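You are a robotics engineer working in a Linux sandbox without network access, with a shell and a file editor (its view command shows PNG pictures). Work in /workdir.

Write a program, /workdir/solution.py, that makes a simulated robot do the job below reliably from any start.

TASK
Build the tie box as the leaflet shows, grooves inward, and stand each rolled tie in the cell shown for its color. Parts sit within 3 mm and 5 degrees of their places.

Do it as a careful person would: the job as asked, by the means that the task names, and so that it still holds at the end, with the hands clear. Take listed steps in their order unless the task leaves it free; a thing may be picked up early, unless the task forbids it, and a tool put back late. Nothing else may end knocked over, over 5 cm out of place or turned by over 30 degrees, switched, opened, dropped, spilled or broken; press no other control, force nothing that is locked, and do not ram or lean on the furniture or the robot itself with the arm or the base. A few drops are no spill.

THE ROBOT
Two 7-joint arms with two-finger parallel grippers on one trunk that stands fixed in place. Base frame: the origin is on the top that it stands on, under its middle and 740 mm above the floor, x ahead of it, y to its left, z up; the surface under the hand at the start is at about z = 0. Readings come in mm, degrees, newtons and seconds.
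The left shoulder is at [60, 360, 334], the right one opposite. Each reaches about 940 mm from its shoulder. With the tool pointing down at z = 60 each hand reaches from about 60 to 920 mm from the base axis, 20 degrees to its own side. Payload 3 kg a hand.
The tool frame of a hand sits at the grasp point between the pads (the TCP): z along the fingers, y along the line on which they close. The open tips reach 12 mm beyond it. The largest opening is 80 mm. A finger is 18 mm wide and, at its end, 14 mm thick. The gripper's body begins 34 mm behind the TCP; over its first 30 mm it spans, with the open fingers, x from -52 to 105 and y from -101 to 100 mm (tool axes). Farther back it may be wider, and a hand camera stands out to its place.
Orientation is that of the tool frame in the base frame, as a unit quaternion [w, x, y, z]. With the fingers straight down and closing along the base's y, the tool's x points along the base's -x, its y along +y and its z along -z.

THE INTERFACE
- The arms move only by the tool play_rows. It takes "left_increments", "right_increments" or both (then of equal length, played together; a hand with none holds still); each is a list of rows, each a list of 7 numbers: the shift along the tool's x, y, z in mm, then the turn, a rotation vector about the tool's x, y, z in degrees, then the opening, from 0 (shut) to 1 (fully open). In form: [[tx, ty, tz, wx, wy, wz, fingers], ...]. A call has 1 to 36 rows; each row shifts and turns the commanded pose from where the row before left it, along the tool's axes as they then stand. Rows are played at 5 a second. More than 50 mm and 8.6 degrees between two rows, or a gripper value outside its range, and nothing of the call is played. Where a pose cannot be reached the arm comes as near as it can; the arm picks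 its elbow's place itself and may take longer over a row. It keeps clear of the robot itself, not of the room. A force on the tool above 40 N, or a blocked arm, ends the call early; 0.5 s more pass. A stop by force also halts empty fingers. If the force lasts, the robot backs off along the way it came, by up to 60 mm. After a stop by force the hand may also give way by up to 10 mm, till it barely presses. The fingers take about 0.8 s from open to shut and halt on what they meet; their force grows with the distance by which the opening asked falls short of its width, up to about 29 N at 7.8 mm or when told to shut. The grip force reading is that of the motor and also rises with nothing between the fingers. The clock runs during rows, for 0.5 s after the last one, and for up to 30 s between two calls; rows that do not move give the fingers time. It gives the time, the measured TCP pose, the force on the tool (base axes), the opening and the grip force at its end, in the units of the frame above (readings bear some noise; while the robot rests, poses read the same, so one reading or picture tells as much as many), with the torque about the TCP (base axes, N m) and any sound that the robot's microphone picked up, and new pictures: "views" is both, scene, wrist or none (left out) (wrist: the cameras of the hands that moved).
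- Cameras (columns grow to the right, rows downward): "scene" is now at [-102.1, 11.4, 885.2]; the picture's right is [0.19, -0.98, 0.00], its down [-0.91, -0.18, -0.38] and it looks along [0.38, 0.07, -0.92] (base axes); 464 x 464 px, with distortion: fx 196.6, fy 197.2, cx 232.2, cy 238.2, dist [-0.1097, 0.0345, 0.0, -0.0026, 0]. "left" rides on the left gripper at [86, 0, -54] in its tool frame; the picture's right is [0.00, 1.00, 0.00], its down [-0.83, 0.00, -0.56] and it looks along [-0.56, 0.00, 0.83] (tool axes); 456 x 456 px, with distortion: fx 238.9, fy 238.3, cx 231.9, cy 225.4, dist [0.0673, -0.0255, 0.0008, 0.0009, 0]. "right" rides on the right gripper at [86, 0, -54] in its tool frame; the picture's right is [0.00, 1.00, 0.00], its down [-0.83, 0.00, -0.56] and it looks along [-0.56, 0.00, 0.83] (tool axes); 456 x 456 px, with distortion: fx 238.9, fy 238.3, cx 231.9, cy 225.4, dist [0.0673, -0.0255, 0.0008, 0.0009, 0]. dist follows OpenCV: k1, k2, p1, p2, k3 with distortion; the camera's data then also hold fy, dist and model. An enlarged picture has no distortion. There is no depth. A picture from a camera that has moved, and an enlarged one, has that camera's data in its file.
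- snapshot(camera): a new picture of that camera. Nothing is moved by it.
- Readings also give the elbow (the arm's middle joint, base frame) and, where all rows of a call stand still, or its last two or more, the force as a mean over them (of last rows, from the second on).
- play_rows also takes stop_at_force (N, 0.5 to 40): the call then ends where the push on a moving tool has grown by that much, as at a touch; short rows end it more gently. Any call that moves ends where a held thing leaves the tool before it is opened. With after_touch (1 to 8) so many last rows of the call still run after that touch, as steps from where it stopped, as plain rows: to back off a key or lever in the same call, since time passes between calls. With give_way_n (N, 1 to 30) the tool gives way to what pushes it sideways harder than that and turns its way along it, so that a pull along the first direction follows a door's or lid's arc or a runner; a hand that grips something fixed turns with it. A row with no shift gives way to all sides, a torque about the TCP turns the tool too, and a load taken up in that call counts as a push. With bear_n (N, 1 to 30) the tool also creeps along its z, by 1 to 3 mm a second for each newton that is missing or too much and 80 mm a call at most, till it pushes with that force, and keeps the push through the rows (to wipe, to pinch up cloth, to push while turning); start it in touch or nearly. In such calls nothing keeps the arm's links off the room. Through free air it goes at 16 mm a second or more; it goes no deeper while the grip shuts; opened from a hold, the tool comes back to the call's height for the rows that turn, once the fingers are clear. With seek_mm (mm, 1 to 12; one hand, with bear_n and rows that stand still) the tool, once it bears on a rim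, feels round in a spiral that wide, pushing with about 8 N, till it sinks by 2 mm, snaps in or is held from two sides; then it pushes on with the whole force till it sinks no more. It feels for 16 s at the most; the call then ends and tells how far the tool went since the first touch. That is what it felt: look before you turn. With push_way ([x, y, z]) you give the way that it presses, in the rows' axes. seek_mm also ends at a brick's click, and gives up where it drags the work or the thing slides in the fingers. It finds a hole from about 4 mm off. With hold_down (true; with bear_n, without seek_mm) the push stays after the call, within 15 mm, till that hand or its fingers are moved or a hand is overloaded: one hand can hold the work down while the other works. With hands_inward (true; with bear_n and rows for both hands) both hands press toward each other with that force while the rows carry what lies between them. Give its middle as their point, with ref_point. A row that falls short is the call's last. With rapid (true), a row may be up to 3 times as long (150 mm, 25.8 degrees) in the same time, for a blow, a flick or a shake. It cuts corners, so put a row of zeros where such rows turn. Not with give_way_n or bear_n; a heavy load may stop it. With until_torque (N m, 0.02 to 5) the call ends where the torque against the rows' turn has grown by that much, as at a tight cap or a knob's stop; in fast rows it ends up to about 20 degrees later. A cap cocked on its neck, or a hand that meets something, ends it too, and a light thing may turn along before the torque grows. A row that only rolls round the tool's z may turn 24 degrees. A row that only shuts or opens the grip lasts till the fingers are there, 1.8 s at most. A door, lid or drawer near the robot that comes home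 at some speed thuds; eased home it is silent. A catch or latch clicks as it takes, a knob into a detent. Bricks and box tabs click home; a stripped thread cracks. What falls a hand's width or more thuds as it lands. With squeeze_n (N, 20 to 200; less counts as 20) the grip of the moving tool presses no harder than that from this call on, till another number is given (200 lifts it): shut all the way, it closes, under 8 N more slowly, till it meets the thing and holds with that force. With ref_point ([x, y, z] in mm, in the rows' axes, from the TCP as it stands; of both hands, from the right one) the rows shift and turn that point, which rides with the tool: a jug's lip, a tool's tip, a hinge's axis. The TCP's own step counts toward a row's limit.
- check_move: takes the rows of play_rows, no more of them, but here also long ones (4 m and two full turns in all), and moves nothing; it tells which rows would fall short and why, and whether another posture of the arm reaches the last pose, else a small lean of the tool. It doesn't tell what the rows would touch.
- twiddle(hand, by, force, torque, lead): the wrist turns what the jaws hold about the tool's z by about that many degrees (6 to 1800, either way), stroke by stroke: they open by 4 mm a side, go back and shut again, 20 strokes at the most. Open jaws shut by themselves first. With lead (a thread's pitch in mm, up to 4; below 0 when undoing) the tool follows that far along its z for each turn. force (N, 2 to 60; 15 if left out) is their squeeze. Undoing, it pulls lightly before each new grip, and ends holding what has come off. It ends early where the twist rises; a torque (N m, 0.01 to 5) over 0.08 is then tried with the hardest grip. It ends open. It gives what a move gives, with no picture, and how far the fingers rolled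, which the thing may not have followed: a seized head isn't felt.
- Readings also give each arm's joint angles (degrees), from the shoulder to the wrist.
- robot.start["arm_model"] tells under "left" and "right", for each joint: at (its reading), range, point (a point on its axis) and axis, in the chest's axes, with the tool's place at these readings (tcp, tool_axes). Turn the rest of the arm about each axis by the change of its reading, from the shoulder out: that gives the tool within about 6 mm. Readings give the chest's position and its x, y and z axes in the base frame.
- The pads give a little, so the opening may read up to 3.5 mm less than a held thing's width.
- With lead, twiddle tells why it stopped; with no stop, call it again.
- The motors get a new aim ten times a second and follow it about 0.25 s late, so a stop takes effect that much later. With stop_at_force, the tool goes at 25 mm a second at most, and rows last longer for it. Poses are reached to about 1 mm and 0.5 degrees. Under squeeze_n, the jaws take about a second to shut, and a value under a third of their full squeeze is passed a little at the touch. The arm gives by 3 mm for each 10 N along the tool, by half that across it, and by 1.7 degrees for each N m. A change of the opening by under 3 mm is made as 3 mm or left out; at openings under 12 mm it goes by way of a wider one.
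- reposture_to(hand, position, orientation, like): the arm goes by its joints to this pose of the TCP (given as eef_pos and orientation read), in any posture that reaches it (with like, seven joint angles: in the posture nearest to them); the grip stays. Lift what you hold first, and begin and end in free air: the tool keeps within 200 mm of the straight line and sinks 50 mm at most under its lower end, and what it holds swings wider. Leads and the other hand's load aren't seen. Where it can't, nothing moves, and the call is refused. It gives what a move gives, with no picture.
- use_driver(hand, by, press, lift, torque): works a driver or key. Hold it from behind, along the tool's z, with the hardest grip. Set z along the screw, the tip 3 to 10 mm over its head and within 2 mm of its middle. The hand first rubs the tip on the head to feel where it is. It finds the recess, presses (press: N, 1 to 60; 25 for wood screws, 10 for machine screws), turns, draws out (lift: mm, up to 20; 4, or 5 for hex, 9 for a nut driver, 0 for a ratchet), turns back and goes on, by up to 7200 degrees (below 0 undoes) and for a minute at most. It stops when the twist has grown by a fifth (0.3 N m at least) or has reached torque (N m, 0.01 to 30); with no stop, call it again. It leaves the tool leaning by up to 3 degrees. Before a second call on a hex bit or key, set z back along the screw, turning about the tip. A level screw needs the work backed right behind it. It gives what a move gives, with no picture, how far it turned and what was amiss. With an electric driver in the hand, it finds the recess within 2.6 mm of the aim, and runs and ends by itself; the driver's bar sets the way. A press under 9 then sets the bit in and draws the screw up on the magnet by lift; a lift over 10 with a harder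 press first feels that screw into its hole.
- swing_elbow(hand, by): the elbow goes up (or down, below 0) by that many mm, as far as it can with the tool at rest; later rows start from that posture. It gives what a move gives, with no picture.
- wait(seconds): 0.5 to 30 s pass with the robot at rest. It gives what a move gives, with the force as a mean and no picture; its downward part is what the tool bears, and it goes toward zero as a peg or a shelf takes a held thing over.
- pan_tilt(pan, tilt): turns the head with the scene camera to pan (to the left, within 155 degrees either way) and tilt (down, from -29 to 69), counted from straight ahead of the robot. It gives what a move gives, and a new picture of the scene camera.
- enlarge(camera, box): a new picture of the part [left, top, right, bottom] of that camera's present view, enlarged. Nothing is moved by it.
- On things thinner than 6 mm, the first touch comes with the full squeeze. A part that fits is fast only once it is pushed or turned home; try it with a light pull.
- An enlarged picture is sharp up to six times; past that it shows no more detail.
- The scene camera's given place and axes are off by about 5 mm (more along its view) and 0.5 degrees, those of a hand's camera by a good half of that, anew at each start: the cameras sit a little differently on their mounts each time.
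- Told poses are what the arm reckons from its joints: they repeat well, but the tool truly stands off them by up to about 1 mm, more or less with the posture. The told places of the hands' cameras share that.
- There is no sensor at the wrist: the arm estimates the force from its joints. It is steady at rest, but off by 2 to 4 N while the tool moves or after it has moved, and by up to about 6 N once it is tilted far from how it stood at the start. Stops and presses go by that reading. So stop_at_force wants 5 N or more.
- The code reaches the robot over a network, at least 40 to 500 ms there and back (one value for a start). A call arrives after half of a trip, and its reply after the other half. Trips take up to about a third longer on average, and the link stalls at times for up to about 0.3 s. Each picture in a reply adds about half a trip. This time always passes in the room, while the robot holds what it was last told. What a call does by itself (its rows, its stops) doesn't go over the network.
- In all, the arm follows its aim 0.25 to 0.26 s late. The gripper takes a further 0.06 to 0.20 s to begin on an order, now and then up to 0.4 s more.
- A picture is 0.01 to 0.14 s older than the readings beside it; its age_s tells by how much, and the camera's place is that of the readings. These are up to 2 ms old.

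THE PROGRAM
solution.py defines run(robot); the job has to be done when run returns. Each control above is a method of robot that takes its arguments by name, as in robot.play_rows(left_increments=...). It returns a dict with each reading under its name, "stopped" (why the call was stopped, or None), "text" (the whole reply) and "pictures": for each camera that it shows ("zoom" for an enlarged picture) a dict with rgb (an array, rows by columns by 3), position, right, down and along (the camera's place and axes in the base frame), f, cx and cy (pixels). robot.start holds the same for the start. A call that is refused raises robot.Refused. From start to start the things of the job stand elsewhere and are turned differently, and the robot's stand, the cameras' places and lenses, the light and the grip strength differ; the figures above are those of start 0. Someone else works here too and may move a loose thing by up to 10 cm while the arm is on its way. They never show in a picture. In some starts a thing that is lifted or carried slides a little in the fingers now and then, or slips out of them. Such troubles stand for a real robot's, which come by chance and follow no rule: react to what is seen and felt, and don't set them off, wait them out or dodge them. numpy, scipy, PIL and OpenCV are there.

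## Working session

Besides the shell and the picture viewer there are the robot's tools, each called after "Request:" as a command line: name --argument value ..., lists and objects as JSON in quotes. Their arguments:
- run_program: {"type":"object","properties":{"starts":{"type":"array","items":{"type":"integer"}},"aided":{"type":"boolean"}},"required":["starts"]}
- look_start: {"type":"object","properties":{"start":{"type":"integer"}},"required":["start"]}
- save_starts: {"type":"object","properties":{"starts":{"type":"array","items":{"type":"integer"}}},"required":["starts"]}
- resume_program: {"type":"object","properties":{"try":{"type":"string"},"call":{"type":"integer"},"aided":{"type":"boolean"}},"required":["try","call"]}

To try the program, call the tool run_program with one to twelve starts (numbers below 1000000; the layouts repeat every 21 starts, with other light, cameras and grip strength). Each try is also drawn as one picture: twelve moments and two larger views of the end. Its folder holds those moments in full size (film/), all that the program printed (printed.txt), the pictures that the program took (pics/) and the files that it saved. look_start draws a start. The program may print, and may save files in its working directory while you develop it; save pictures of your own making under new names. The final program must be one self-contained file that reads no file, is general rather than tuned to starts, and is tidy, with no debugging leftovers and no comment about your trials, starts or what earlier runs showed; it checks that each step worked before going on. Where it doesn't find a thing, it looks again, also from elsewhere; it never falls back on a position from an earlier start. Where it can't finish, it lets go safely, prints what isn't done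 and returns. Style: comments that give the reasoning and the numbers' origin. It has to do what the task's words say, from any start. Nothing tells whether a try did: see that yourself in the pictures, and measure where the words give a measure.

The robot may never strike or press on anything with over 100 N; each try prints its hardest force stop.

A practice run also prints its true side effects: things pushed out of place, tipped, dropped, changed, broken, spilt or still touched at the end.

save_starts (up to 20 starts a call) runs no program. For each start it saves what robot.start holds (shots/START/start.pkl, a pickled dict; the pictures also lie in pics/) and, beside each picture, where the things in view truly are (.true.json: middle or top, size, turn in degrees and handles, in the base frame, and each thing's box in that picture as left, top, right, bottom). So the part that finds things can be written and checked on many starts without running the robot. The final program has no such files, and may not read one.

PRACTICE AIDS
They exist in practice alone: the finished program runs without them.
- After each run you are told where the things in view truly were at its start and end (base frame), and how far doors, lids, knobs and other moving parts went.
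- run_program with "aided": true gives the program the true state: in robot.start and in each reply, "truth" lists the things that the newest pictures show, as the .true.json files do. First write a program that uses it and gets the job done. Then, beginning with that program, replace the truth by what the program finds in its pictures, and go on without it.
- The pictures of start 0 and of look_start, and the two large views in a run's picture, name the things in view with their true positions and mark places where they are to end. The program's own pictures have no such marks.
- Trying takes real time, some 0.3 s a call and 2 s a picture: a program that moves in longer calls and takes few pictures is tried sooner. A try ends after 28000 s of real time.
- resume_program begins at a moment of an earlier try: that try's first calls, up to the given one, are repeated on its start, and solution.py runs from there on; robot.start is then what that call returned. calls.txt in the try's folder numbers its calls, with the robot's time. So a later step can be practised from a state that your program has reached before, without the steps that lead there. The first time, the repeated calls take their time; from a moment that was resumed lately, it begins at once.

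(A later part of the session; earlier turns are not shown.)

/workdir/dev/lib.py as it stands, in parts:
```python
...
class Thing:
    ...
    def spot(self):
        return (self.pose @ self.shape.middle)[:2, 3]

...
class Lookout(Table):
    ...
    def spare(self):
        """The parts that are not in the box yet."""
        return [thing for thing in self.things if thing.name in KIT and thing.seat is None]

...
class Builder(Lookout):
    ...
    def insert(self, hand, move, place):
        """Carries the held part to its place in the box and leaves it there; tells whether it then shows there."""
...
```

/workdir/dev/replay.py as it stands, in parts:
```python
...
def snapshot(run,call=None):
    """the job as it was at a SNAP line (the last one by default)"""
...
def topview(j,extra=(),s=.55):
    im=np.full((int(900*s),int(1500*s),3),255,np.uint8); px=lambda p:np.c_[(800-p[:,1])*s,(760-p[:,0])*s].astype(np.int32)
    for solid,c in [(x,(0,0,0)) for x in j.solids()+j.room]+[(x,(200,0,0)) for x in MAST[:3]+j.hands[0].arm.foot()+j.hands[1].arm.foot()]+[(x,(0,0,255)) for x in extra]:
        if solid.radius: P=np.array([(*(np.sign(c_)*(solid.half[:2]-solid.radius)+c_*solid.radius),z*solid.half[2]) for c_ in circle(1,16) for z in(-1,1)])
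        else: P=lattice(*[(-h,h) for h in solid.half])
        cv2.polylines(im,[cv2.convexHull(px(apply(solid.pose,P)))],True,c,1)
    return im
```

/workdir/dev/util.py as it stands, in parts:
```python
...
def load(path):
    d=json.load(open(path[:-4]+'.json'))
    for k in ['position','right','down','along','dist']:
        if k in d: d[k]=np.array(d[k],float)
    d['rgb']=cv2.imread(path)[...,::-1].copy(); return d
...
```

```bash
cd /workdir && sed -n 193,268p runs/030_start40/log.txt | cut -c1-420; cat > tmp/u1.py <<'E'
import sys; sys.path.insert(0,'/workdir/dev')
from replay import *
ims=[]
for run,call in (('030_start40',154),('030_start25',None),('030_start30',None),('030_start37',None)):
    j=snapshot(run,call); ims.append(topview(j))
    print(run,[(t.name,t.spot.round()) for t in j.spare()])
cv2.imwrite('/workdir/tmp/m.png',np.vstack([np.hstack(ims[:2]),np.hstack(ims[2:])]))
E
OMP_NUM_THREADS=1 python tmp/u1.py
```

```text
SNAP 154 advance
===== corner post right 170 lean 50 [ 0.   0.  55.6] [-108.5  -73. ]
#155 t242 rows r 2 [ 423.3 -391.4  454. ] F [-1.3  0.2  0.2] T [-0.04 -0.12  0.09] w 38.1 right joints allow a turn about the tool's z of: [180.0, -270.0] 
#156 t246 rep l [324. 684. 265.] [-42.  -7. -10. 135.   2.  70.   1.] OFF 2.6 
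#157 t249 rep l [-88. 765. 426.] [-107.  -20.   -3.  125.   -1.   80.    1.] OFF 3.4 
#159 t253 rep r [ 274. -291.  143.] [ -9.   6.  43. 152. -22.  83.  18.]  
#160 reposture_to REFUSED it found no way there; nothing moved [-15.94  48.53  87.64 168.55 -44.7   86.    37.  ]
#161 t254 rep r [ 192. -275.  107.] [-10.  20.  57. 158. -29.  84.  24.]  
#162 reposture_to REFUSED it found no way there; nothing moved [-13.73  34.52  72.73 162.93 -37.3   85.03  30.83]
TROUBLE Traceback (most recent call last):
  File "solution.py", line 642, in reposture
    self.reposture(part, depth + 1)
    ~~~~~~~~~~~~~~^^^^^^^^^^^^^^^^^
  File "solution.py", line 641, in reposture
    raise Trouble(f'the {self.name} arm cannot go there: {refusal}') from None
<run_path>.Trouble: the right arm cannot go there: it found no way there; nothing moved

SNAP 162 free_hands
#165 t259 rows r 1 [ 192.5 -274.6  124.4] F [-3.5 -2.2 -1.8] T [-0.21 -0.1   0.11] w 38.1 right joints allow a turn about the tool's z of: [100.0, -280.0] 
#166 t261 rep r [ 232. -218.  148.] [ -9.   0.  55. 153.  -8.  79.  20.] OFF 2.0 
#167 t263 rep r [ 279. -133.  179.] [ -9.  -1.  53. 143.   4.  77.  33.] OFF 18.9 
#168 t265 rep r [330.  -5. 208.] [ 16.   6.  32. 129.  12.  68.  54.]  
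#169 t267 rep r [382. 182. 234.] [ 54.  22.   0. 105.  25.  59.  70.]  
#171 pic right [52, 0, 407, 355]
  box 0.90 2612 [ 0.08  0.96 -0.2   0.01 -0.06  0.25] z -0.20 tilt 0.06
  seat corner post 0.89 True [-0.23 -0.24 -0.   -0.01 -0.    0.63]
  seat corner post 0.84 True [-0.47 -0.36 -0.   -0.01  0.    0.17]
  seat corner post 0.91 True [ 0.15 -0.07 -0.   -0.   -0.   -0.21]
SNAP 171 advance
===== corner post right 170 lean 50 [ 0.   0.  55.6] [-108.5  -73. ]
#172 t270 rows r 2 [382.2 182.  233.5] F [-1.1 -0.8 -0.1] T [ 0.06 -0.12  0.  ] w 38.1 right joints allow a turn about the tool's z of: [50.0, -330.0] 
#173 t272 rep r [223.  23. 212.] [ 47.   6.  12. 129.  16.  78.  60.]  
#174 t274 rep r [133. -96. 182.] [ 49.   3.  17. 143.  11.  88.  37.]  
#175 t276 rep r [  84. -181.  150.] [-16.  32.  86. 155. -18.  87.  39.]  
#176 reposture_to REFUSED it found no way there; nothing moved [-15.94  48.53  87.64 168.55 -44.7   86.    37.  ]
#177 t278 rep r [  74. -217.  129.] [-16.  39.  87. 162. -31.  86.  37.]  
#178 reposture_to REFUSED it found no way there; nothing moved [-15.94  48.53  87.64 168.55 -44.7   86.    37.  ]
TROUBLE Traceback (most recent call last):
  File "solution.py", line 642, in reposture
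    self.reposture(part, depth + 1)
    ~~~~~~~~~~~~~~^^^^^^^^^^^^^^^^^
  File "solution.py", line 641, in reposture
    raise Trouble(f'the {self.name} arm cannot go there: {refusal}') from None
<run_path>.Trouble: the right arm cannot go there: it found no way there; nothing moved

SNAP 178 free_hands
#181 t283 rep r [ 102. -158.  159.] [-24.  33.  89. 154. -16.  85.  52.]  
#182 t285 rep r [150. -80. 190.] [-33.  28.  95. 146.  -8.  79.  75.]  
#183 t288 rep r [231.  24. 214.] [ 19.  -1.  40. 137.  21.  65.  77.] OFF 4.4 
#184 t289 rep r [361. 159. 234.] [ 48.  12.   9. 121.  26.  40.  98.]  
#186 pic right [77, 0, 413, 336]
  box 0.92 2848 [ 0.12 -0.   -0.16  0.04 -0.05 -0.  ] z -0.16 tilt 0.06
  seat corner post 0.89 True [-0.31 -0.24 -0.   -0.   -0.    0.62]
  seat corner post 0.88 True [-0.49 -0.41 -0.   -0.    0.    0.24]
  seat corner post 0.90 True [ 0.14 -0.08 -0.   -0.    0.   -0.33]
SNAP 186 advance
===== corner post right 208 lean -18 [ 0.    0.   52.85] [-108.5  -73. ]
#187 t293 rows r 2 [361.  159.3 233.5] F [-2.2  0.4  0. ] T [-0.06 -0.38  0.08] w 38.1 right joints allow a turn about the tool's z of: [20.0, -360.0] 
#188 t295 rep r [257. 115. 202.] [ 47.   2.  19. 142.  67.  26.  73.] OFF 4.6 
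#189 t296 rep r [157.   1. 171.] [ 56. -14.  28. 164.  95.  14.  70.] OFF 2.3 
#190 t299 rep r [  60. -241.  108.] [ 34.  12.  66. 165. 160. -30.  23.]  
#192 pic right [0, 0, 456, 456]
  locate corner post 0.97 True [  58.97 -241.55] [-1.06 -0.52  0.38]
#193 pic right [145, 98, 328, 281]
  locate corner post 0.89 True [  59.07 -241.75] [ 0.07 -0.21 -0.14]
#194 t303 rows r 1 [  59.1 -241.1  107.6] F [-1.7  1.3  0.7] T [-0.06 -0.27  0.2 ] w 38.1 right joints allow a turn about the tool's z of: [10.0, -10.0] 
#195 t304 rows r 3 [  58.7 -242.2   99.6] F [-0.7  0.   1.6] T [-0.02 -0.16  0.27] w 38.1 right hand out of reach, approached as far as the arm can: row 1 (row 1: the arm would meet the robot's body; short by 10.0 mm and 0.0 degrees) right joints allow a turn about the tool's z of: [10.0, -10.0] 
TROUBLE Traceback (most recent call last):
  File "solution.py", line 1910, in close_on
    if hand.move(grasp, stop_at_force=8) or norm((hand.pose - grasp)[:3, 3]) < 5:
       ~~~~~~~~~^^^^^^^^^^^^^^^^^^^^^^^^
  File "solution.py", line 612, in move
    raise Trouble(f'the {self.name} arm cannot go there')
<run_path>.Trouble: the right arm cannot go there

SNAP 195 free_hands
030_start40 [('cross divider', array([341., 426.])), ('cross divider', array([332., 460.])), ('short wall', array([322., 495.])), ('short wall', array([313., 530.])), ('long divider', array([304., 565.])), ('long wall', array([295., 600.])), ('long wall', array([285., 634.])), ('red tie', array([354., -96.])), ('blue tie', array([160., 277.])), ('yellow tie', array([ 573., -194.])), ('green tie', array([433.,  26.])), ('purple tie', array([206., -64.])), ('white tie', array([ 62., 186.])), ('corner post', array([  60., -241.]))]
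030_start25 [('red tie', array([345., -50.])), ('blue tie', array([ 308., -142.])), ('yellow tie', array([538.,  12.])), ('green tie', array([ 200., -256.])), ('purple tie', array([120., -87.])), ('white tie', array([351.,  36.])), ('cross divider', array([266., 376.]))]
030_start30 [('cross divider', array([211., 191.])), ('cross divider', array([226., 224.])), ('short wall', array([241., 257.])), ('short wall', array([256., 289.])), ('long divider', array([271., 322.])), ('long wall', array([301., 388.])), ('red tie', array([ 496., -275.])), ('blue tie', array([ 346., -156.])), ('yellow tie', array([ 280., -338.])), ('green tie', array([ 478., -380.])), ('purple tie', array([  50., -164.])), ('white tie', array([ 440., -498.]))]
030_start37 [('cross divider', array([320., 468.])), ('cross divider', array([311., 503.])), ('short wall', array([301., 538.])), ('short wall', array([291., 572.])), ('long divider', array([281., 607.])), ('red tie', array([414., -90.])), ('yellow tie', array([225., -20.])), ('green tie', array([426.,  12.])), ('purple tie', array([  66., -105.])), ('white tie', array([-6., 93.])), ('blue tie', array([ 500., -180.])), ('long wall', array([ 280., -200.]))]
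```

View /workdir/tmp/m.png

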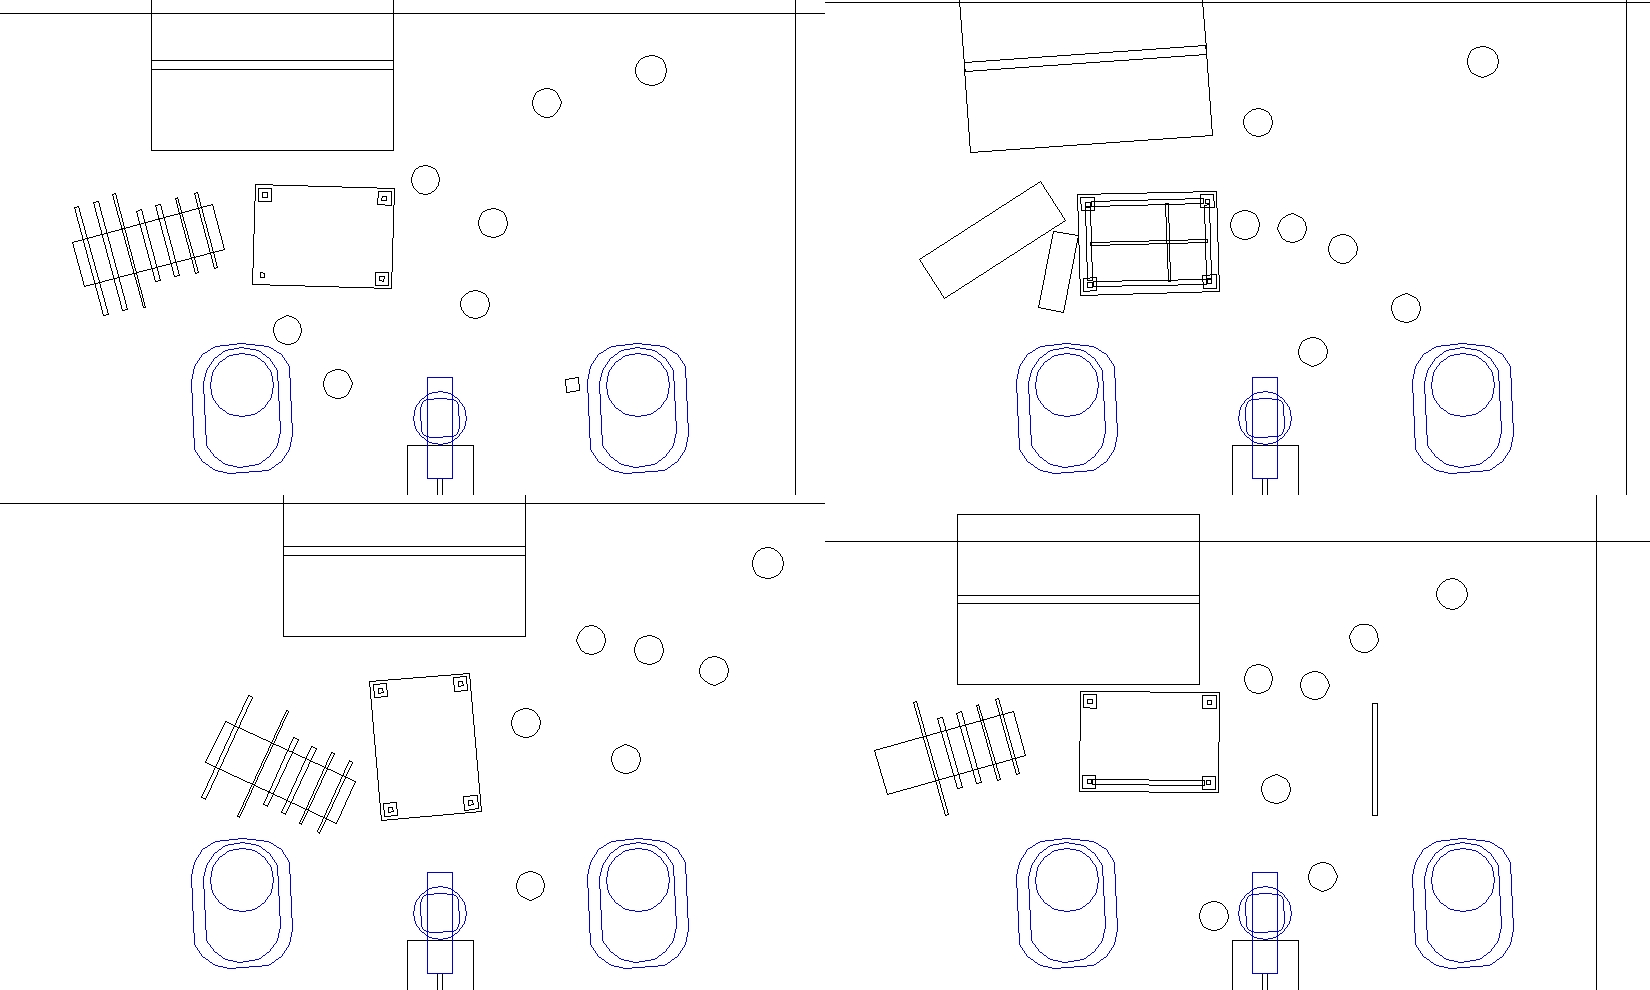

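```bash
cd /workdir && ls runs | grep -E 'start(19|9|16|4)$'; for r in $(ls -d runs/*start19); do echo $r; grep -E '=====|REFUSED|short by|Trouble:' $r/log.txt | head -8 | cut -c1-200; done; echo; grep -nE '=====|DROPPED|FALLEN|anyhow|MISSED|FLIPPED|handed|^down|shoved|Trouble:|REFUSED|short by|SNAP' runs/030_start30/log.txt | cut -c1-200 | tail -32
```

```text
008_start4
008_start9
009_start16
009_start19
010_start9
011_start9
012_start9
014_start9
016_start9
017_start4
017_start9
019_start16
019_start4
019_start9
runs/009_start19

41:SNAP 49 advance
69:===== corner post left 0 lean 0 [ 0.  0. 51.] [-108.5  -73. ]
112:SNAP 94 advance
113:===== corner post left 1 lean 0 [ 0.  0. 51.] [108.5 -73. ]
155:SNAP 121 advance
156:===== corner post left 6 lean 0 [ 0.  0. 51.] [108.5  73. ]
194:SNAP 146 advance
195:===== corner post right 128 lean 50 [ 0.   0.  55.6] [-108.5   73. ]
213:#163 reposture_to REFUSED it found no way there; nothing moved [105.45  46.45 -92.38 155.95  25.19  94.65 -32.  ]
214:#164 reposture_to REFUSED it found no way there; nothing moved [105.45  46.45 -92.38 155.95  25.19  94.65 -32.  ]
221:<run_path>.Trouble: the right arm cannot go there: it found no way there; nothing moved
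223:SNAP 164 free_hands
224:===== set down corner post right [ 560. -480.] 0.0 tilt 0
233:down [ 0.31 -0.36 -0.1 ] [0.4 0.3 3. ]
248:SNAP 184 advance
249:===== corner post right 3 lean 0 [ 0.  0. 51.] [-108.5   73. ]
296:SNAP 215 advance
297:===== set aside long wall ('right', 72, array([90.,  0., 41.]), array([ 0., -0., -1.]))
317:<run_path>.Trouble: no room to put the long wall down
319:SNAP 226 free_hands
327:<run_path>.Trouble: no room to put the long wall down
329:SNAP 229 free_hands
336:<run_path>.Trouble: no room to put the long wall down
338:SNAP 231 free_hands
345:<run_path>.Trouble: no room to put the long wall down
347:SNAP 233 free_hands
354:<run_path>.Trouble: no room to put the long wall down
356:SNAP 235 free_hands
363:<run_path>.Trouble: no room to put the long wall down
374:<run_path>.Trouble: a step keeps failing
376:SNAP 237 free_handsgrep: runs/009_start19/log.txt: No such file or directory
```

```bash
cd /workdir && grep -nE '=====|DROPPED|FALLEN|anyhow|MISSED|FLIPPED|handed|^down|shoved|Trouble:|REFUSED|short by' runs/030_start37/log.txt | cut -c1-200 | head -50
```

```text
64:===== slide [-108.5  -73.     0. ] [ 83.3  -55.33   0.01]
65:===== set aside blue tie ('right', 0, array([ 0.,  0., 66.]), array([ 0.,  0., -1.]))
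81:===== set down blue tie right [ 500. -180.] 59.99999999999999 tilt 0
89:down [ 0.38 -0.33 -0.  ] [ 0.7 -2.1  0.8]
95:===== slide [-108.5  -73.     0. ] [ 83.3  -55.33   0.01]
113:===== slide [-108.5  -73.     0. ] [ 16.47 -25.07   0.  ]
131:===== corner post left 4 lean 0 [ 0.  0. 51.] [-108.5  -73. ]
171:===== corner post right 10 lean 0 [ 0.  0. 51.] [-108.5   73. ]
213:===== corner post right 9 lean 0 [ 0.  0. 51.] [108.5 -73. ]
251:===== corner post right 78 lean 30 [ 0.  0. 54.] [108.5  73. ]
299:===== set aside long wall ('left', 56, array([18.,  0., 41.]), array([ 0., -0., -1.]))
312:===== set down long wall left [ 280. -200.] 0.0 tilt 0
326:down [ 0.14 -0.79 -0.21] [ 0.9  1.3 -0.3]
332:===== long wall right 55 lean 10 [30.  0. 40.] [ 0. 73.]
456:===== set aside long wall ('left', 9, array([-16.,   0.,  40.]), array([ 0.,  0., -1.]))
470:===== set down long wall left [ 280. -200.] 180.0 tilt 0
484:down [-0.09 -0.8  -0.35] [ 0.8 -0.2 -1.1]
490:===== set aside long wall ('left', 0, array([-16.,   0.,  40.]), array([ 0.,  0., -1.]))
501:===== set down long wall left [ 280. -200.] 180.0 tilt 0
509:down [ 0.22 -0.6  -0.24] [1.5 1.  0. ]
515:===== set aside long wall ('left', 0, array([-16.,   0.,  40.]), array([ 0.,  0., -1.]))
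526:===== set down long wall left [ 280. -200.] 180.0 tilt 0
534:down [ 0.22 -0.06 -0.11] [1.5 1.2 0.1]
540:===== set aside long wall ('left', 0, array([-16.,   0.,  40.]), array([ 0.,  0., -1.]))
551:===== set down long wall left [ 280. -200.] 29.999999999999996 tilt 0
565:down [-0.16 -0.1  -0.03] [ 2.  -0.3 -1.3]
571:===== set aside long wall ('left', 0, array([-16.,   0.,  40.]), array([ 0.,  0., -1.]))
582:===== set down long wall left [ 280. -200.] -149.99999999999997 tilt 0
595:down [-0.64 -0.05 -0.01] [ 0.7 -0.2 -1.7]
601:===== set aside long wall ('left', 0, array([-16.,   0.,  40.]), array([ 0.,  0., -1.]))
612:===== set down long wall left [ 280. -200.] 29.999999999999996 tilt 0
625:down [-0.02  0.04 -0.01] [ 0.8  1.7 -0.3]
631:===== set aside long wall ('left', 0, array([-16.,   0.,  40.]), array([ 0.,  0., -1.]))
642:===== set down long wall left [ 280. -200.] -120.00000000000001 tilt 0
654:down [-0.37 -0.06 -0.43] [ 1.   0.2 -0.3]
660:===== set aside long wall ('left', 0, array([-16.,   0.,  40.]), array([ 0.,  0., -1.]))
671:===== set down long wall left [ 280. -200.] 29.999999999999996 tilt 0
683:down [-0.03 -0.39 -0.39] [ 0.9  0.6 -0.4]
689:===== set aside long wall ('left', 0, array([-16.,   0.,  40.]), array([ 0.,  0., -1.]))
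700:===== set down long wall left [ 280. -200.] -149.99999999999997 tilt 0
713:down [ 0.27 -0.25 -0.16] [0.5 0.2 0.7]
719:===== set aside long wall ('left', 0, array([-16.,   0.,  40.]), array([ 0.,  0., -1.]))
730:===== set down long wall left [ 280. -200.] -149.99999999999997 tilt 0
738:down [ 0.33 -0.03 -0.05] [0.9 0.8 0.7]
744:===== set aside long wall ('left', 0, array([-16.,   0.,  40.]), array([ 0.,  0., -1.]))
755:===== set down long wall left [ 280. -200.] 0.0 tilt 0
767:down [ 0.54 -0.67 -0.12] [1.7 1.4 0.6]
773:===== set aside long wall ('left', 0, array([-16.,   0.,  40.]), array([ 0.,  0., -1.]))
784:===== set down long wall left [ 280. -200.] 180.0 tilt 0
797:down [ 0.41 -0.32  0.04] [ 1.   0.  -1.6]
```

```bash
cd /workdir && ls -la dev tmp/*.py | awk '{print $5,$9}' | tr '\n' ' '; echo; cat dev/util.py dev/truth.py | head -80; ls shots
```

```text
875 tmp/a.py 1249 tmp/body.py 2000 tmp/body2.py 2020 tmp/body3.py 1958 tmp/body4.py 944 tmp/cal.py 2423 tmp/chk.py 1831 tmp/col.py 696 tmp/creep.py 620 tmp/cross.py 1587 tmp/det.py 901 tmp/dot.py 9481 tmp/e1.py 1216 tmp/e2.py 1033 tmp/e3.py 13893 tmp/e4.py 294 tmp/ed.py 1512 tmp/ends.py 867 tmp/ends2.py 1437 tmp/ends3.py 1794 tmp/feas.py 1129 tmp/feas2.py 106 tmp/flip.py 761 tmp/gaps.py 5140 tmp/k.py 1948 tmp/lay.py 984 tmp/leaf.py 981 tmp/list.py 872 tmp/load.py 959 tmp/low2.py 486 tmp/lowstat.py 794 tmp/lowstat2.py 251 tmp/m.py 358 tmp/m1.py 612 tmp/mast2.py 589 tmp/mont.py 848 tmp/mos.py 406 tmp/pics.py 1249 tmp/piv.py 933 tmp/probe.py 1163 tmp/res.py 1910 tmp/res2.py 992 tmp/res3.py 1229 tmp/routes.py 1260 tmp/routes2.py 677 tmp/s35.py 1120 tmp/slide.py 1528 tmp/steady.py 1178 tmp/stub.py 280 tmp/t.py 323 tmp/t1.py 600 tmp/t2.py 963 tmp/t26.py 1047 tmp/t3.py 676 tmp/t4.py 808 tmp/t5.py 633 tmp/t6.py 1187 tmp/t7.py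 568 tmp/t8.py 2031 tmp/tmpl.py 370 tmp/u1.py 187 tmp/v.py 435 tmp/vv.py 578 tmp/z.py       4096 . 4096 .. 1003 draw.py 1556 drill.py 1575 drop.py 1977 exp1.py 1170 exp2.py 1121 exp3.py 1838 exp4.py 432 exp5.py 1479 exp_creep.py 1306 exp_torque.py 2553 explib.py 3046 kin0.py 46393 layouts.pkl 138938 lib.py 3923 log.py 48 main.py 648 mkresume.py 3122 replay.py 9447 resume.py 483 truth.py 2945 util.py 
import numpy as np, cv2, json
np.set_printoptions(precision=2, suppress=True, linewidth=160)
def load(path):
    d=json.load(open(path[:-4]+'.json'))
    for k in ['position','right','down','along','dist']:
        if k in d: d[k]=np.array(d[k],float)
    d['rgb']=cv2.imread(path)[...,::-1].copy(); return d
def project(pic, P):
    d = np.atleast_2d(P) - pic['position']
    x = d @ pic['right'] / (d @ pic['along']); y = d @ pic['down'] / (d @ pic['along'])
    k = pic.get('dist', np.zeros(5)); r2 = x*x+y*y
    g = 1 + k[0]*r2 + k[1]*r2*r2
    return np.c_[pic['cx']+pic['f']*(x*g+2*k[2]*x*y+k[3]*(r2+2*x*x)), pic['cy']+pic.get('fy',pic['f'])*(y*g+k[2]*(r2+2*y*y)+2*k[3]*x*y)]
def ray(pic,uv):
    uv=np.atleast_2d(uv).astype(float)
    K=np.array([[pic['f'],0,pic['cx']],[0,pic.get('fy',pic['f']),pic['cy']],[0,0,1]])
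    n=cv2.undistortPoints(uv[:,None],K,pic.get('dist',np.zeros(5)))[:,0]
    return n[:,:1]*pic['right']+n[:,1:]*pic['down']+pic['along']
def onz(pic,uv,z):
    r=ray(pic,uv); return pic['position']+r*((z-pic['position'][2])/r[:,2:])
def rect(pic,c,yaw,hx,hy,res):
    a=np.radians(yaw); ex=np.array([np.cos(a),np.sin(a),0]); ey=np.array([-np.sin(a),np.cos(a),0])
    X,Y=np.meshgrid(np.arange(-hx,hx,res),np.arange(hy,-hy,-res))
    P=np.array(c,float)+X[...,None]*ex+Y[...,None]*ey
    uv=project(pic,P.reshape(-1,3)).reshape(*X.shape,2).astype(np.float32)
    return cv2.remap(pic['rgb'],uv[...,0],uv[...,1],cv2.INTER_CUBIC)
def peaks(prof,res,x0,thr=0.15):
    from scipy.ndimage import gaussian_filter1d
    g=np.linalg.norm(gaussian_filter1d(prof.astype(float),1.5,axis=0,order=1),axis=1)
    out=[]
    for i in range(1,len(g)-1):
        if g[i]>g[i-1] and g[i]>=g[i+1] and g[i]>thr*g.max():
            out.append((round(float(x0+res*(i+0.5*(g[i-1]-g[i+1])/(g[i-1]-2*g[i]+g[i+1]))),2),round(float(g[i]),1)))
    return out
def plane(pic,o,ex,ey,xr,yr,res,grid=20):
    X,Y=np.meshgrid(np.arange(*xr,res),np.arange(yr[1],yr[0],-res))
    P=np.array(o,float)+X[...,None]*np.array(ex,float)+Y[...,None]*np.array(ey,float)
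    uv=project(pic,P.reshape(-1,3)).reshape(*X.shape,2).astype(np.float32)
    im=cv2.remap(pic['rgb'],uv[...,0],uv[...,1],cv2.INTER_CUBIC)[...,::-1].copy()
    if grid:
        ov=im.copy()
        for g in range(-2000,2000,grid):
            u=int(round((g-xr[0])/res)); v=int(round((yr[1]-g)/res))
            cv2.line(ov,(u,0),(u,9999),(0,255,255),1); cv2.line(ov,(0,v),(9999,v),(0,255,255),1)
        im=cv2.addWeighted(im,.75,ov,.25,0)
        for g in range(-2000,2000,grid*2):
            u=int(round((g-xr[0])/res)); v=int(round((yr[1]-g)/res))
            cv2.putText(im,str(g),(u,im.shape[0]-4),0,.4,(0,0,255),1); cv2.putText(im,str(g),(0,v),0,.4,(0,0,255),1)
    return im
def tri(*obs):
    A=np.zeros((3,3));b=np.zeros(3)
    for pic,uv in obs:
        r=ray(pic,uv)[0]; r/=np.linalg.norm(r); M=np.eye(3)-np.outer(r,r); A+=M; b+=M@pic['position']
    return np.linalg.solve(A,b)
import json,glob,pickle,numpy as np
def truth(s):
    out=[]
    for f in glob.glob(f'/workdir/shots/{s}/pics/*.true.json'):
        for t in json.load(open(f))['things']:
            if not any(t['name']==o['name'] and np.allclose(t['centre'],o['centre']) for o in out): out.append(t)
    return out
def start(s): return pickle.load(open(f'/workdir/shots/{s}/start.pkl','rb'))
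def tiles(s): return sorted(glob.glob(glob.glob(f'/workdir/runs/00[89]_start{s}')[0]+'/pics/*zoom.png'))
0
1
10
11
12
13
14
15
16
17
18
19
2
3
4
5
6
7
8
9
```

```bash
cd /workdir && cat tmp/lay.py tmp/feas.py tmp/feas2.py tmp/routes2.py tmp/slide.py; python -c "
import pickle
L=pickle.load(open('dev/layouts.pkl','rb')); print(type(L),list(L)[:25]); x=L[19]; print(x if not isinstance(x,list) else x[:3])" | cut -c1-1500
```

```text
import sys,time; sys.path.insert(0,'dev'); sys.path.insert(0,'tmp')
from det import *
L={}; ims=[]
for s in range(20):
    ps=scene(s); ev=Evidence(ps); tr=truth(s); F=[]
    like,seen=ev.level('table',0); g=cv2.blur(like,(9,9))>.8
    ys=GRID[0,:,1][g.sum(0)>25]; xs=GRID[:,0,0][g.sum(1)>25]
    on=(GRID[...,0]>xs[0])&(GRID[...,0]<xs[-1])&(GRID[...,1]>ys[0])&(GRID[...,1]<ys[-1])
    for name,shape in [('leaflet',LEAFLET),('base',BASE),('rack',RACK),('can',CAN)]+list(TIES.items())+[('post',POST)]*4:
        sc,T=ev.best(shape,on)
        if name in('leaflet','base'):
            sol=[]
            _,T=search(ps[1],shape,T,(8,8,0,0,0,4),sol); T,sup,n=fit(ps,shape,T,(9,9,0,0,0,5),sol)
        if name=='can': print(s,'can',round(sc,2),T[:2,3],'table',xs[-1],ys[0],end=' ')
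        if sc>.49 or name in('rack',): F.append((name,T)); ev.explain([b.moved(T) for b in shape.blocks])
    tb=[t for t in tr if 'base' in t['name']][0]
    d=np.array(tb['centre'][:2])-dict(F)['base'][:2,3]; D=upright(*d)
    out=[(n,D@T) for n,T in F if n in('leaflet','can')]+[('base',upright(*tb['centre'][:2],0,tb['yaw']))]
    sw=[t for t in tr if t['name']=='long divider'][0]; R=upright(*sw['centre'][:2],0,sw['yaw'])@upright(0,-36)
    out.append(('rack',R))
    for c in TIES:
        t=[t for t in tr if t['name']==c+' silk tie']
        if t: out.append((c,upright(*t[0]['centre'][:2])))
        elif c in dict(F): out.append((c,D@dict(F)[c]))
        else: print('missing',c,end=' ')
    posts=[upright(*t['centre'][:2],0,t['yaw']) for t in tr if 'post' in t['name']]
    out+=[('post',T) for T in posts]; print(len(posts),'posts', {(round(t['yaw']-sw['yaw'])%360) for t in tr if 'wall' in t['name']})
    L[s]=dict(things=out,right=ys[0]+d[1],back=xs[-1]+d[0])
    if s in (0,2,4,7,14,16):
        im=plane(load(tiles(s)[0]),(0,0,-740),(0,-1,0),(1,0,0),(300,900),(-300,100),1,50); ims.append(im)
pickle.dump(L,open('dev/layouts.pkl','wb')); grid(ims,3)
import sys,time; sys.path.insert(0,'dev')
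from util import *; from truth import *; from lib import *
L=pickle.load(open('dev/layouts.pkl','rb'))
class R: pass
def world(s):
    r=R(); r.start=start(s); t=Table([Hand(r,n) for n in ('left','right')])
    for n,T in L[s]['things']:
        if n=='rack':
            t.things+=[Thing(m,BOARDS[m],T@U) for m,U in RACKED]
        if n=='can' and T[0,3]<500: continue
        t.things.append(Thing('corner post' if n=='post' else n,dict(leaflet=LEAFLET,can=CAN,base=BASE,rack=RACK,post=POST,**TIES)[n],T))
    t.room=[block((-500,1500),(L[s]['right']-170,-2000),(-100,1500)),block((L[s]['back'],2000),(-2000,2000),(-100,1500))]
    return t
def desc(m):
    if m.hand is None: return '--'
    lean=np.degrees(np.arcsin(m.grip[2,0]))
    return f'{m.hand.name[0]}{m.cost:.0f}'+('!%d'%m.pick[0][0] if abs(m.pick[0][0])>115 else '')+('!!%d'%m.place[0][0] if abs(m.place[0][0])>115 else '')+(f'/{lean:.0f}°' if abs(lean)>1 else '')+(f'@{m.grip[0,3]:.0f}' if abs(m.grip[0,3])>22 else '')
if __name__=='__main__':
  for s in map(int,sys.argv[1:]):
    t=world(s); t0=time.time(); base=[x for x in t.things if x.name=='base'][0]; out=[]
    if s==0: print([h.arm.tool(h.rest)[:3,3] for h in t.hands])
    for name,seats in STEPS+[(c,[T]) for c,T in zip(('green','purple','white','red','blue','yellow'),CELLS)]:
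        parts=[x for x in t.things if x.name==name]; tg=[base.pose@T for T in seats]
        if not parts: continue
        M=[t.plan(p,tg) for p in parts]
        r,c=linear_sum_assignment(np.minimum([[m.cost for m in row] for row in M],1e4))
        out.append(name[:1]+name.split()[-1][:1]+':'+','.join(desc(M[i][j]) for i,j in zip(r,c)))
        for i,j in zip(r,c): parts[i].pose=tg[j]
    print(s,*out,f'{time.time()-t0:.0f}s',flush=True)
import sys; sys.path.insert(0,'tmp')
from feas import *
for s in (3,7,8,14,15,16,17,19):
    t=world(s); base=[x for x in t.things if x.name=='base'][0]; tg=[base.pose@T for T in STEPS[0][1]]
    for p in [x for x in t.things if x.name=='corner post']:
        ms=t.plan(p,tg)
        if all(m.hand for m in ms): continue
        print(s,p.pose[:2,3],round(yaw_of(p.pose)),[desc(m) for m in ms])
        if any(m.hand for m in ms): continue
        print('    near',[(o.name,o.pose[:2,3].round()) for o in t.things if o is not p and min(x.distance(p.pose[:3,3]+(0,0,40)) for x in o.solids)<70])
        for h in t.hands:
            sp=t.space(h,38,[p]); res=[]
            for c,g in grips(POST):
                T=p.pose@g; hg=sp.hand_gap(T[None]).min(); bg=sp.gap(*sp.tool_spheres(T[None],False),sp.body).min()
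                q=h.arm.postures(T); ag=sp.arm_gap(q).max() if len(q) else -99
                res.append((min(hg,bg-10,ag-10),f'y{yaw_of(g):.0f} l{np.degrees(np.arcsin(g[2,0])):.0f} h{hg:.0f} b{bg:.0f} a{ag:.0f} c{sp.way_down(T,55)[0]:.0f}'))
            print('    ',h.name,[r[1] for r in sorted(res)[::-1][:4]])
import sys,time,re; sys.path.insert(0,'dev')
from replay import *
for run in sys.argv[1:]:
    r=Run(run); calls=sorted(r.st)
    for a,b in zip(calls,calls[1:]):
        for i in (0,1):
            ha,hb=r.st[a]['hands'][i],r.st[b]['hands'][i]
            if hb[3] and not ha[3]:
                j,h,p=r.at(b); h=j.hands[i]; o=j.other(h)
                j.room=[block((700, 2000), (-2000, 2000), (-100, 1500)), block((-900, 2000), (-2000, -700), (-100, 1500))]
                sp=j.space(h,h.width,(),load_spheres(h.held.shape,h.in_hand),o.spheres(o.q))
                sp.detour=lambda *a: None
                try: sp.route(ha[1],hb[1])
                except Trouble as e:
                    print(run,hb[3],ha[1].round(),hb[1].round(),ha[0][:3,3].round(),hb[0][:3,3].round(),sp.arm_gap(np.array([ha[1],hb[1]])),sp.hand_gap(np.array([ha[0],hb[0]])))
                    for hh,inw in (85,0),(115,-.15),(160,0),(230,.15):
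                        path=sp.arc(ha[1],hb[1],hh,inw)
                        if path is None: print('  none'); continue
                        path=[ha[1]]+path
                        print('  ',[(int(sp.arm_gap(np.linspace(x,y,10)).min()),int(sp.hand_gap(h.arm.tool(np.linspace(x,y,10))).min())) for x,y in zip(path,path[1:])])
import sys; sys.path.insert(0,'tmp')
from feas import *
def reach(t,T,but):
    best=np.inf
    for h in t.hands:
        sp=t.space(h,30,but)
        for c,g in grips(POST):
            if c<best: best=min(best,c+sp.way_down(T@g,55)[0])
    return best
for s in map(int,sys.argv[1:]):
    t=world(s); base=[x for x in t.things if x.name=='base'][0]; loose=[x for x in t.things if x.name in LOOSE]; P=base.pose
    cs=[reach(t,P@T,loose) for T in STEPS[0][1]]; out=[f'{s} base {P[:2,3].round()} {yaw_of(P):.0f}',np.round(cs)]
    if max(cs)>30:
        for peg in PEGS:
            d=45*peg/norm(peg); base.pose=P@frame((*d,0)); rim=apply(base.pose,lattice(np.linspace(-127,127,12),np.linspace(-91,91,9),[10]))
            gaps={x.name:min(so.distance(rim).min() for so in x.solids) for x in t.things if x is not base}
            fixed=min(g for n,g in gaps.items() if n not in LOOSE); lo=min(min(so.distance(rim).min() for so in x.solids) for x in loose)
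            out.append(f'{(P[:2,:2]@d).round()}:{max(reach(t,base.pose@T,loose) for T in STEPS[0][1]):.0f} gap {fixed:.0f}/{lo:.0f} |')
    print(*out,flush=True)
<class 'dict'> [0, 1, 2, 3, 4, 5, 6, 7, 8, 9, 10, 11, 12, 13, 14, 15, 16, 17, 18, 19]
{'things': [('leaflet', array([[-1.30024574e-02,  9.99915464e-01,  1.03001505e-07,
         4.85795051e+02],
       [-9.99915464e-01, -1.30024574e-02,  2.15441196e-07,
         2.90057631e+02],
       [ 2.16762257e-07, -1.00191533e-07,  1.00000000e+00,
        -2.09498385e-06],
       [ 0.00000000e+00,  0.00000000e+00,  0.00000000e+00,
         1.00000000e+00]])), ('can', array([[   1.        ,    0.        ,    0.        ,  624.49642162],
       [   0.        ,    1.        ,    0.        , -395.88444561],
       [   0.        ,    0.        ,    1.        ,    0.        ],
       [   0.        ,    0.        ,    0.        ,    1.        ]])), ('base', array([[-1.74524064e-02,  9.99847695e-01,  0.00000000e+00,
         3.30000000e+02],
       [-9.99847695e-01, -1.74524064e-02,  0.00000000e+00,
         2.12000000e+02],
       [ 0.00000000e+00,  0.00000000e+00,  1.00000000e+00,
         0.00000000e+00],
       [ 0.00000000e+00,  0.00000000e+00,  0.00000000e+00,
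         1.00000000e+00]])), ('rack', array([[ 9.65925826e-01, -2.58819045e-01,  0.00000000e+00,
         3.13317486e+02],
       [ 2.58819045e-01,  9.65925826e-01,  0.00000000e+00,
         5.29226670e+02],
       [ 0.00000000e+00,  0.00000000e+00,  1.00000000e+00,
         0.00000000e+00],
       [ 0.00000000e+00,  0.00000000e+00,  0.00000000e+00,
         1.00000000e+00]])), ('red', array([[  1.,  -0.,   0., 353.],
       [  0.,   1.,   0., -97.],
       [  0.,   0.,   1.,   0.],
       [  0.,   0.,   0.,   1.]])), ('blue', array([[  1.,  -0.,   0., 160.],
       [  0.,   1.,   0., 277.],
       [  0.,   0.,   1.,   0.],
       [  0.,   0.,   0.,   1.]])), ('yellow', array([[   1.,   -0.,    0.,  571.],
       [   0.,    1.,    0., -195.],
       [   0.,    0.,    1.,    0.],
       [   0.,    0.,    0.,    1.]])), ('green', array([[  1.,  -0.,   0., 433.],
       [  0.,   1.,   0.,  26.],
       [  0.,   0.,   1.,   0.],
       [  0.,   0.,   0.,   1.]])), ('purple', array([[  1.        ,   0.        ,   0.        , 200.49642162],
       [  0.        ,   1.        ,   0.        , -63.88444561],
       [  0.        ,   0.        ,   1.        ,   0.        ],
       [  0.        ,   0.        ,   0.        ,   1.        ]])), ('white', array([[  1.        ,   0.        ,   0.        ,  64.49642162],
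       [  0.        ,   1.        ,   0.        , 192.11555439],
       [  0.        ,   0.        ,   1.        ,   0.        ],
       [  0.        ,   0.        ,   0.        ,   1.        ]])), ('post', array([[ 9.94521895e-01, -1.04528463e-01,  0.00000000e+00,
         5.90000000e+01],
       [ 1.04528463e-01,  9.94521895e-01,  0.00000000e+00,
        -2.42000000e+02],
       [ 0.00000000e+00,  0.00000000e+00,  1.00000000e+00,
         0.00000000e+00],
       [ 0.00000000e+00,  0.00000000e+00,  0.00000000e+00,
         1.00000000e+00]])), ('post', array([[ -0.94551858,  -0.32556815,   0.        ,  88.        ],
       [  0.32556815,  -0.94551858,   0.        , -40.        ],
       [  0.        ,   0.        ,   1.        ,   0.        ],
       [  0.        ,   0.        ,   0.        ,   1.        ]])), ('post', array([[   0.75470958,    0.65605903,    0.        ,  335.        ],
       [  -0.65605903,    0.75470958,    0.        , -221.        ],
       [   0.        ,    0.        ,    1.        ,    0.        ],
       [   0.        ,    0.        ,    0.        ,    1.        ]])), ('post', array([[ -0.75470958,  -0.65605903,   0.        , 312.        ],
       [  0.65605903,  -0.75470958,   0.        ,  26.        ],
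       [  0.        ,   0.        ,   1.        ,   0.        ],
       [  0.        ,   0.        ,   0.        ,   1.        ]]))], 'right': np.float64(-487.8844456104298), 'back': np.float64(716.4964216244427)}
```

```bash
cd /workdir && for r in runs/02[4-9]_* runs/030_*; do grep -E 'DROPPED|^FALLEN |adopt' $r/log.txt | sed "s|^|$(basename $r | sed 's/_start/ /') |" | cut -c1-150; done | sed 's/array//g; s/np.float64//g' | head -70; grep -nE '=====|DROPPED|FALLEN|anyhow|MISSED|FLIPPED|handed|^down|shoved|Trouble:|REFUSED|short by|SNAP' runs/030_start25/log.txt | cut -c1-200 | tail -22
```

```text
026 22 DROPPED corner post [364.7 -96.2 139.9]
026 22 FALLEN corner post 0.78 (([ 305.37, -160.56,   12.  ]), ([ 0.,  1., -0.]), (96.65696279425225))
026 22 DROPPED corner post [ 92.9 -97.2 106.3]
026 22 FALLEN corner post 0.94 False
026 22 FALLEN corner post 0.96 False
026 22 FALLEN corner post 0.84 False
026 22 FALLEN corner post 0.87 False
026 22 FALLEN corner post 0.99 False
026 22 FALLEN corner post 0.95 False
026 22 FALLEN corner post 0.86 False
026 22 FALLEN corner post 0.85 False
026 22 FALLEN corner post 0.86 False
026 22 FALLEN corner post 0.98 False
026 22 FALLEN corner post 0.86 False
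026 22 FALLEN corner post 0.88 False
026 22 FALLEN corner post 0.66 False
026 22 FALLEN corner post 0.96 False
026 22 FALLEN corner post 0.86 False
026 22 FALLEN corner post 0.88 False
026 22 FALLEN corner post 0.98 False
026 22 FALLEN corner post 0.88 False
026 22 FALLEN corner post 0.95 False
026 22 FALLEN corner post 0.89 False
026 22 FALLEN corner post 0.89 False
026 22 FALLEN corner post 0.87 False
026 22 FALLEN corner post 0.88 False
026 22 FALLEN corner post 0.90 False
026 22 FALLEN corner post 0.88 False
026 22 FALLEN corner post 0.89 False
026 32 DROPPED corner post [445.2 260.8 139.7]
026 32 FALLEN corner post 0.25 (([444.43, 261.91,  48.  ]), ([0., 0., 1.]), (173.07215327781722))
026 32 ===== adopt corner post [ 0.33 -0.07  0.   -0.    0.   -0.17]
026 32 DROPPED cross divider [278.  380.7 106. ]
026 32 FALLEN cross divider 0.32 (([303.86, 380.56,  31.46]), ([-0.,  0.,  1.]), (-1.5076460210071572))
026 32 DROPPED yellow tie [337.6 -78.4 155.5]
026 35 DROPPED white tie [332.9 -75.3 121. ]
029 22 DROPPED corner post [270.5 -77.8 106.7]
029 22 DROPPED short wall [356.5 414.9 104.3]
029 22 FALLEN short wall 1.00 (([338.85, 404.42,  17.93]), ([-0.2 ,  0.98,  0.  ]), (-10.867500857818484))
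029 32 DROPPED white tie [ 507.2 -245.3  120.4]
029 35 DROPPED corner post [ 93.2  25.5 109.5]
029 35 DROPPED corner post [ 91.7  25.6 109.6]
029 35 FALLEN corner post 0.86 (([ 89.29, -21.66,  12.  ]), ([ 1., -0.,  0.]), (0.8234977795577734))
029 35 DROPPED yellow tie [242.8 -15.5 121.4]
029 35 DROPPED red tie [159.6 105.8 184.9]
029 35 DROPPED corner post [132.4  44.   66.4]
029 35 FALLEN corner post 0.89 (([99.6 , -5.87, 12.  ]), ([-0.,  1.,  0.]), (-33.33755585930068))
029 35 DROPPED long wall [349.  586.5 107.2]
029 35 FALLEN long wall 0.22 (([282.3 , 589.72,  34.01]), ([ 0.  , -0.01,  1.  ]), (-3.0047239101136807))
029 35 DROPPED long divider [255.4 553.9  98.9]
029 35 FALLEN long divider 0.36 (([274.11, 552.54,  32.2 ]), ([-0.,  0.,  1.]), (-3.3358120389153902))
029 35 DROPPED white tie [397.7 -44.3 121.8]
030 25 DROPPED cross divider [359.1 390.1 155.2]
030 25 FALLEN cross divider 1.31 (([309.01, 372.06,  17.1 ]), ([-0.16,  0.98,  0.15]), (170.42316207920982))
030 25 FALLEN cross divider 1.44 (([265.82, 375.63,   2.5 ]), ([ 0.,  1., -0.]), (169.0875594530236))
030 39 DROPPED long divider [283.1 539.1 103.9]
030 39 FALLEN long divider 0.28 (([286.9 , 537.51,  32.47]), ([-0.01,  0.  ,  1.  ]), (-22.022445148287403))
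030 39 DROPPED long divider [279.6 539.7 100. ]
030 39 FALLEN long divider 0.27 (([287.03, 537.16,  31.85]), ([0.  , 0.01, 1.  ]), (158.00308849415597))
030 39 DROPPED yellow tie [309.2 -52.3 161.3]
838:===== shove cross divider None
845:<run_path>.Trouble: cannot reach the cross divider
847:SNAP 528 free_hands
861:SNAP 533 advance
862:===== set aside cross divider None
863:===== shove cross divider None
864:===== shove cross divider None
871:<run_path>.Trouble: cannot reach the cross divider
873:SNAP 533 free_hands
887:SNAP 538 advance
888:===== set aside cross divider None
889:===== shove cross divider None
890:===== shove cross divider None
897:<run_path>.Trouble: cannot reach the cross divider
899:SNAP 538 free_hands
913:SNAP 543 advance
914:===== set aside cross divider None
915:===== shove cross divider None
916:===== shove cross divider None
923:<run_path>.Trouble: cannot reach the cross divider
934:<run_path>.Trouble: a step keeps failing
936:SNAP 543 free_hands
```

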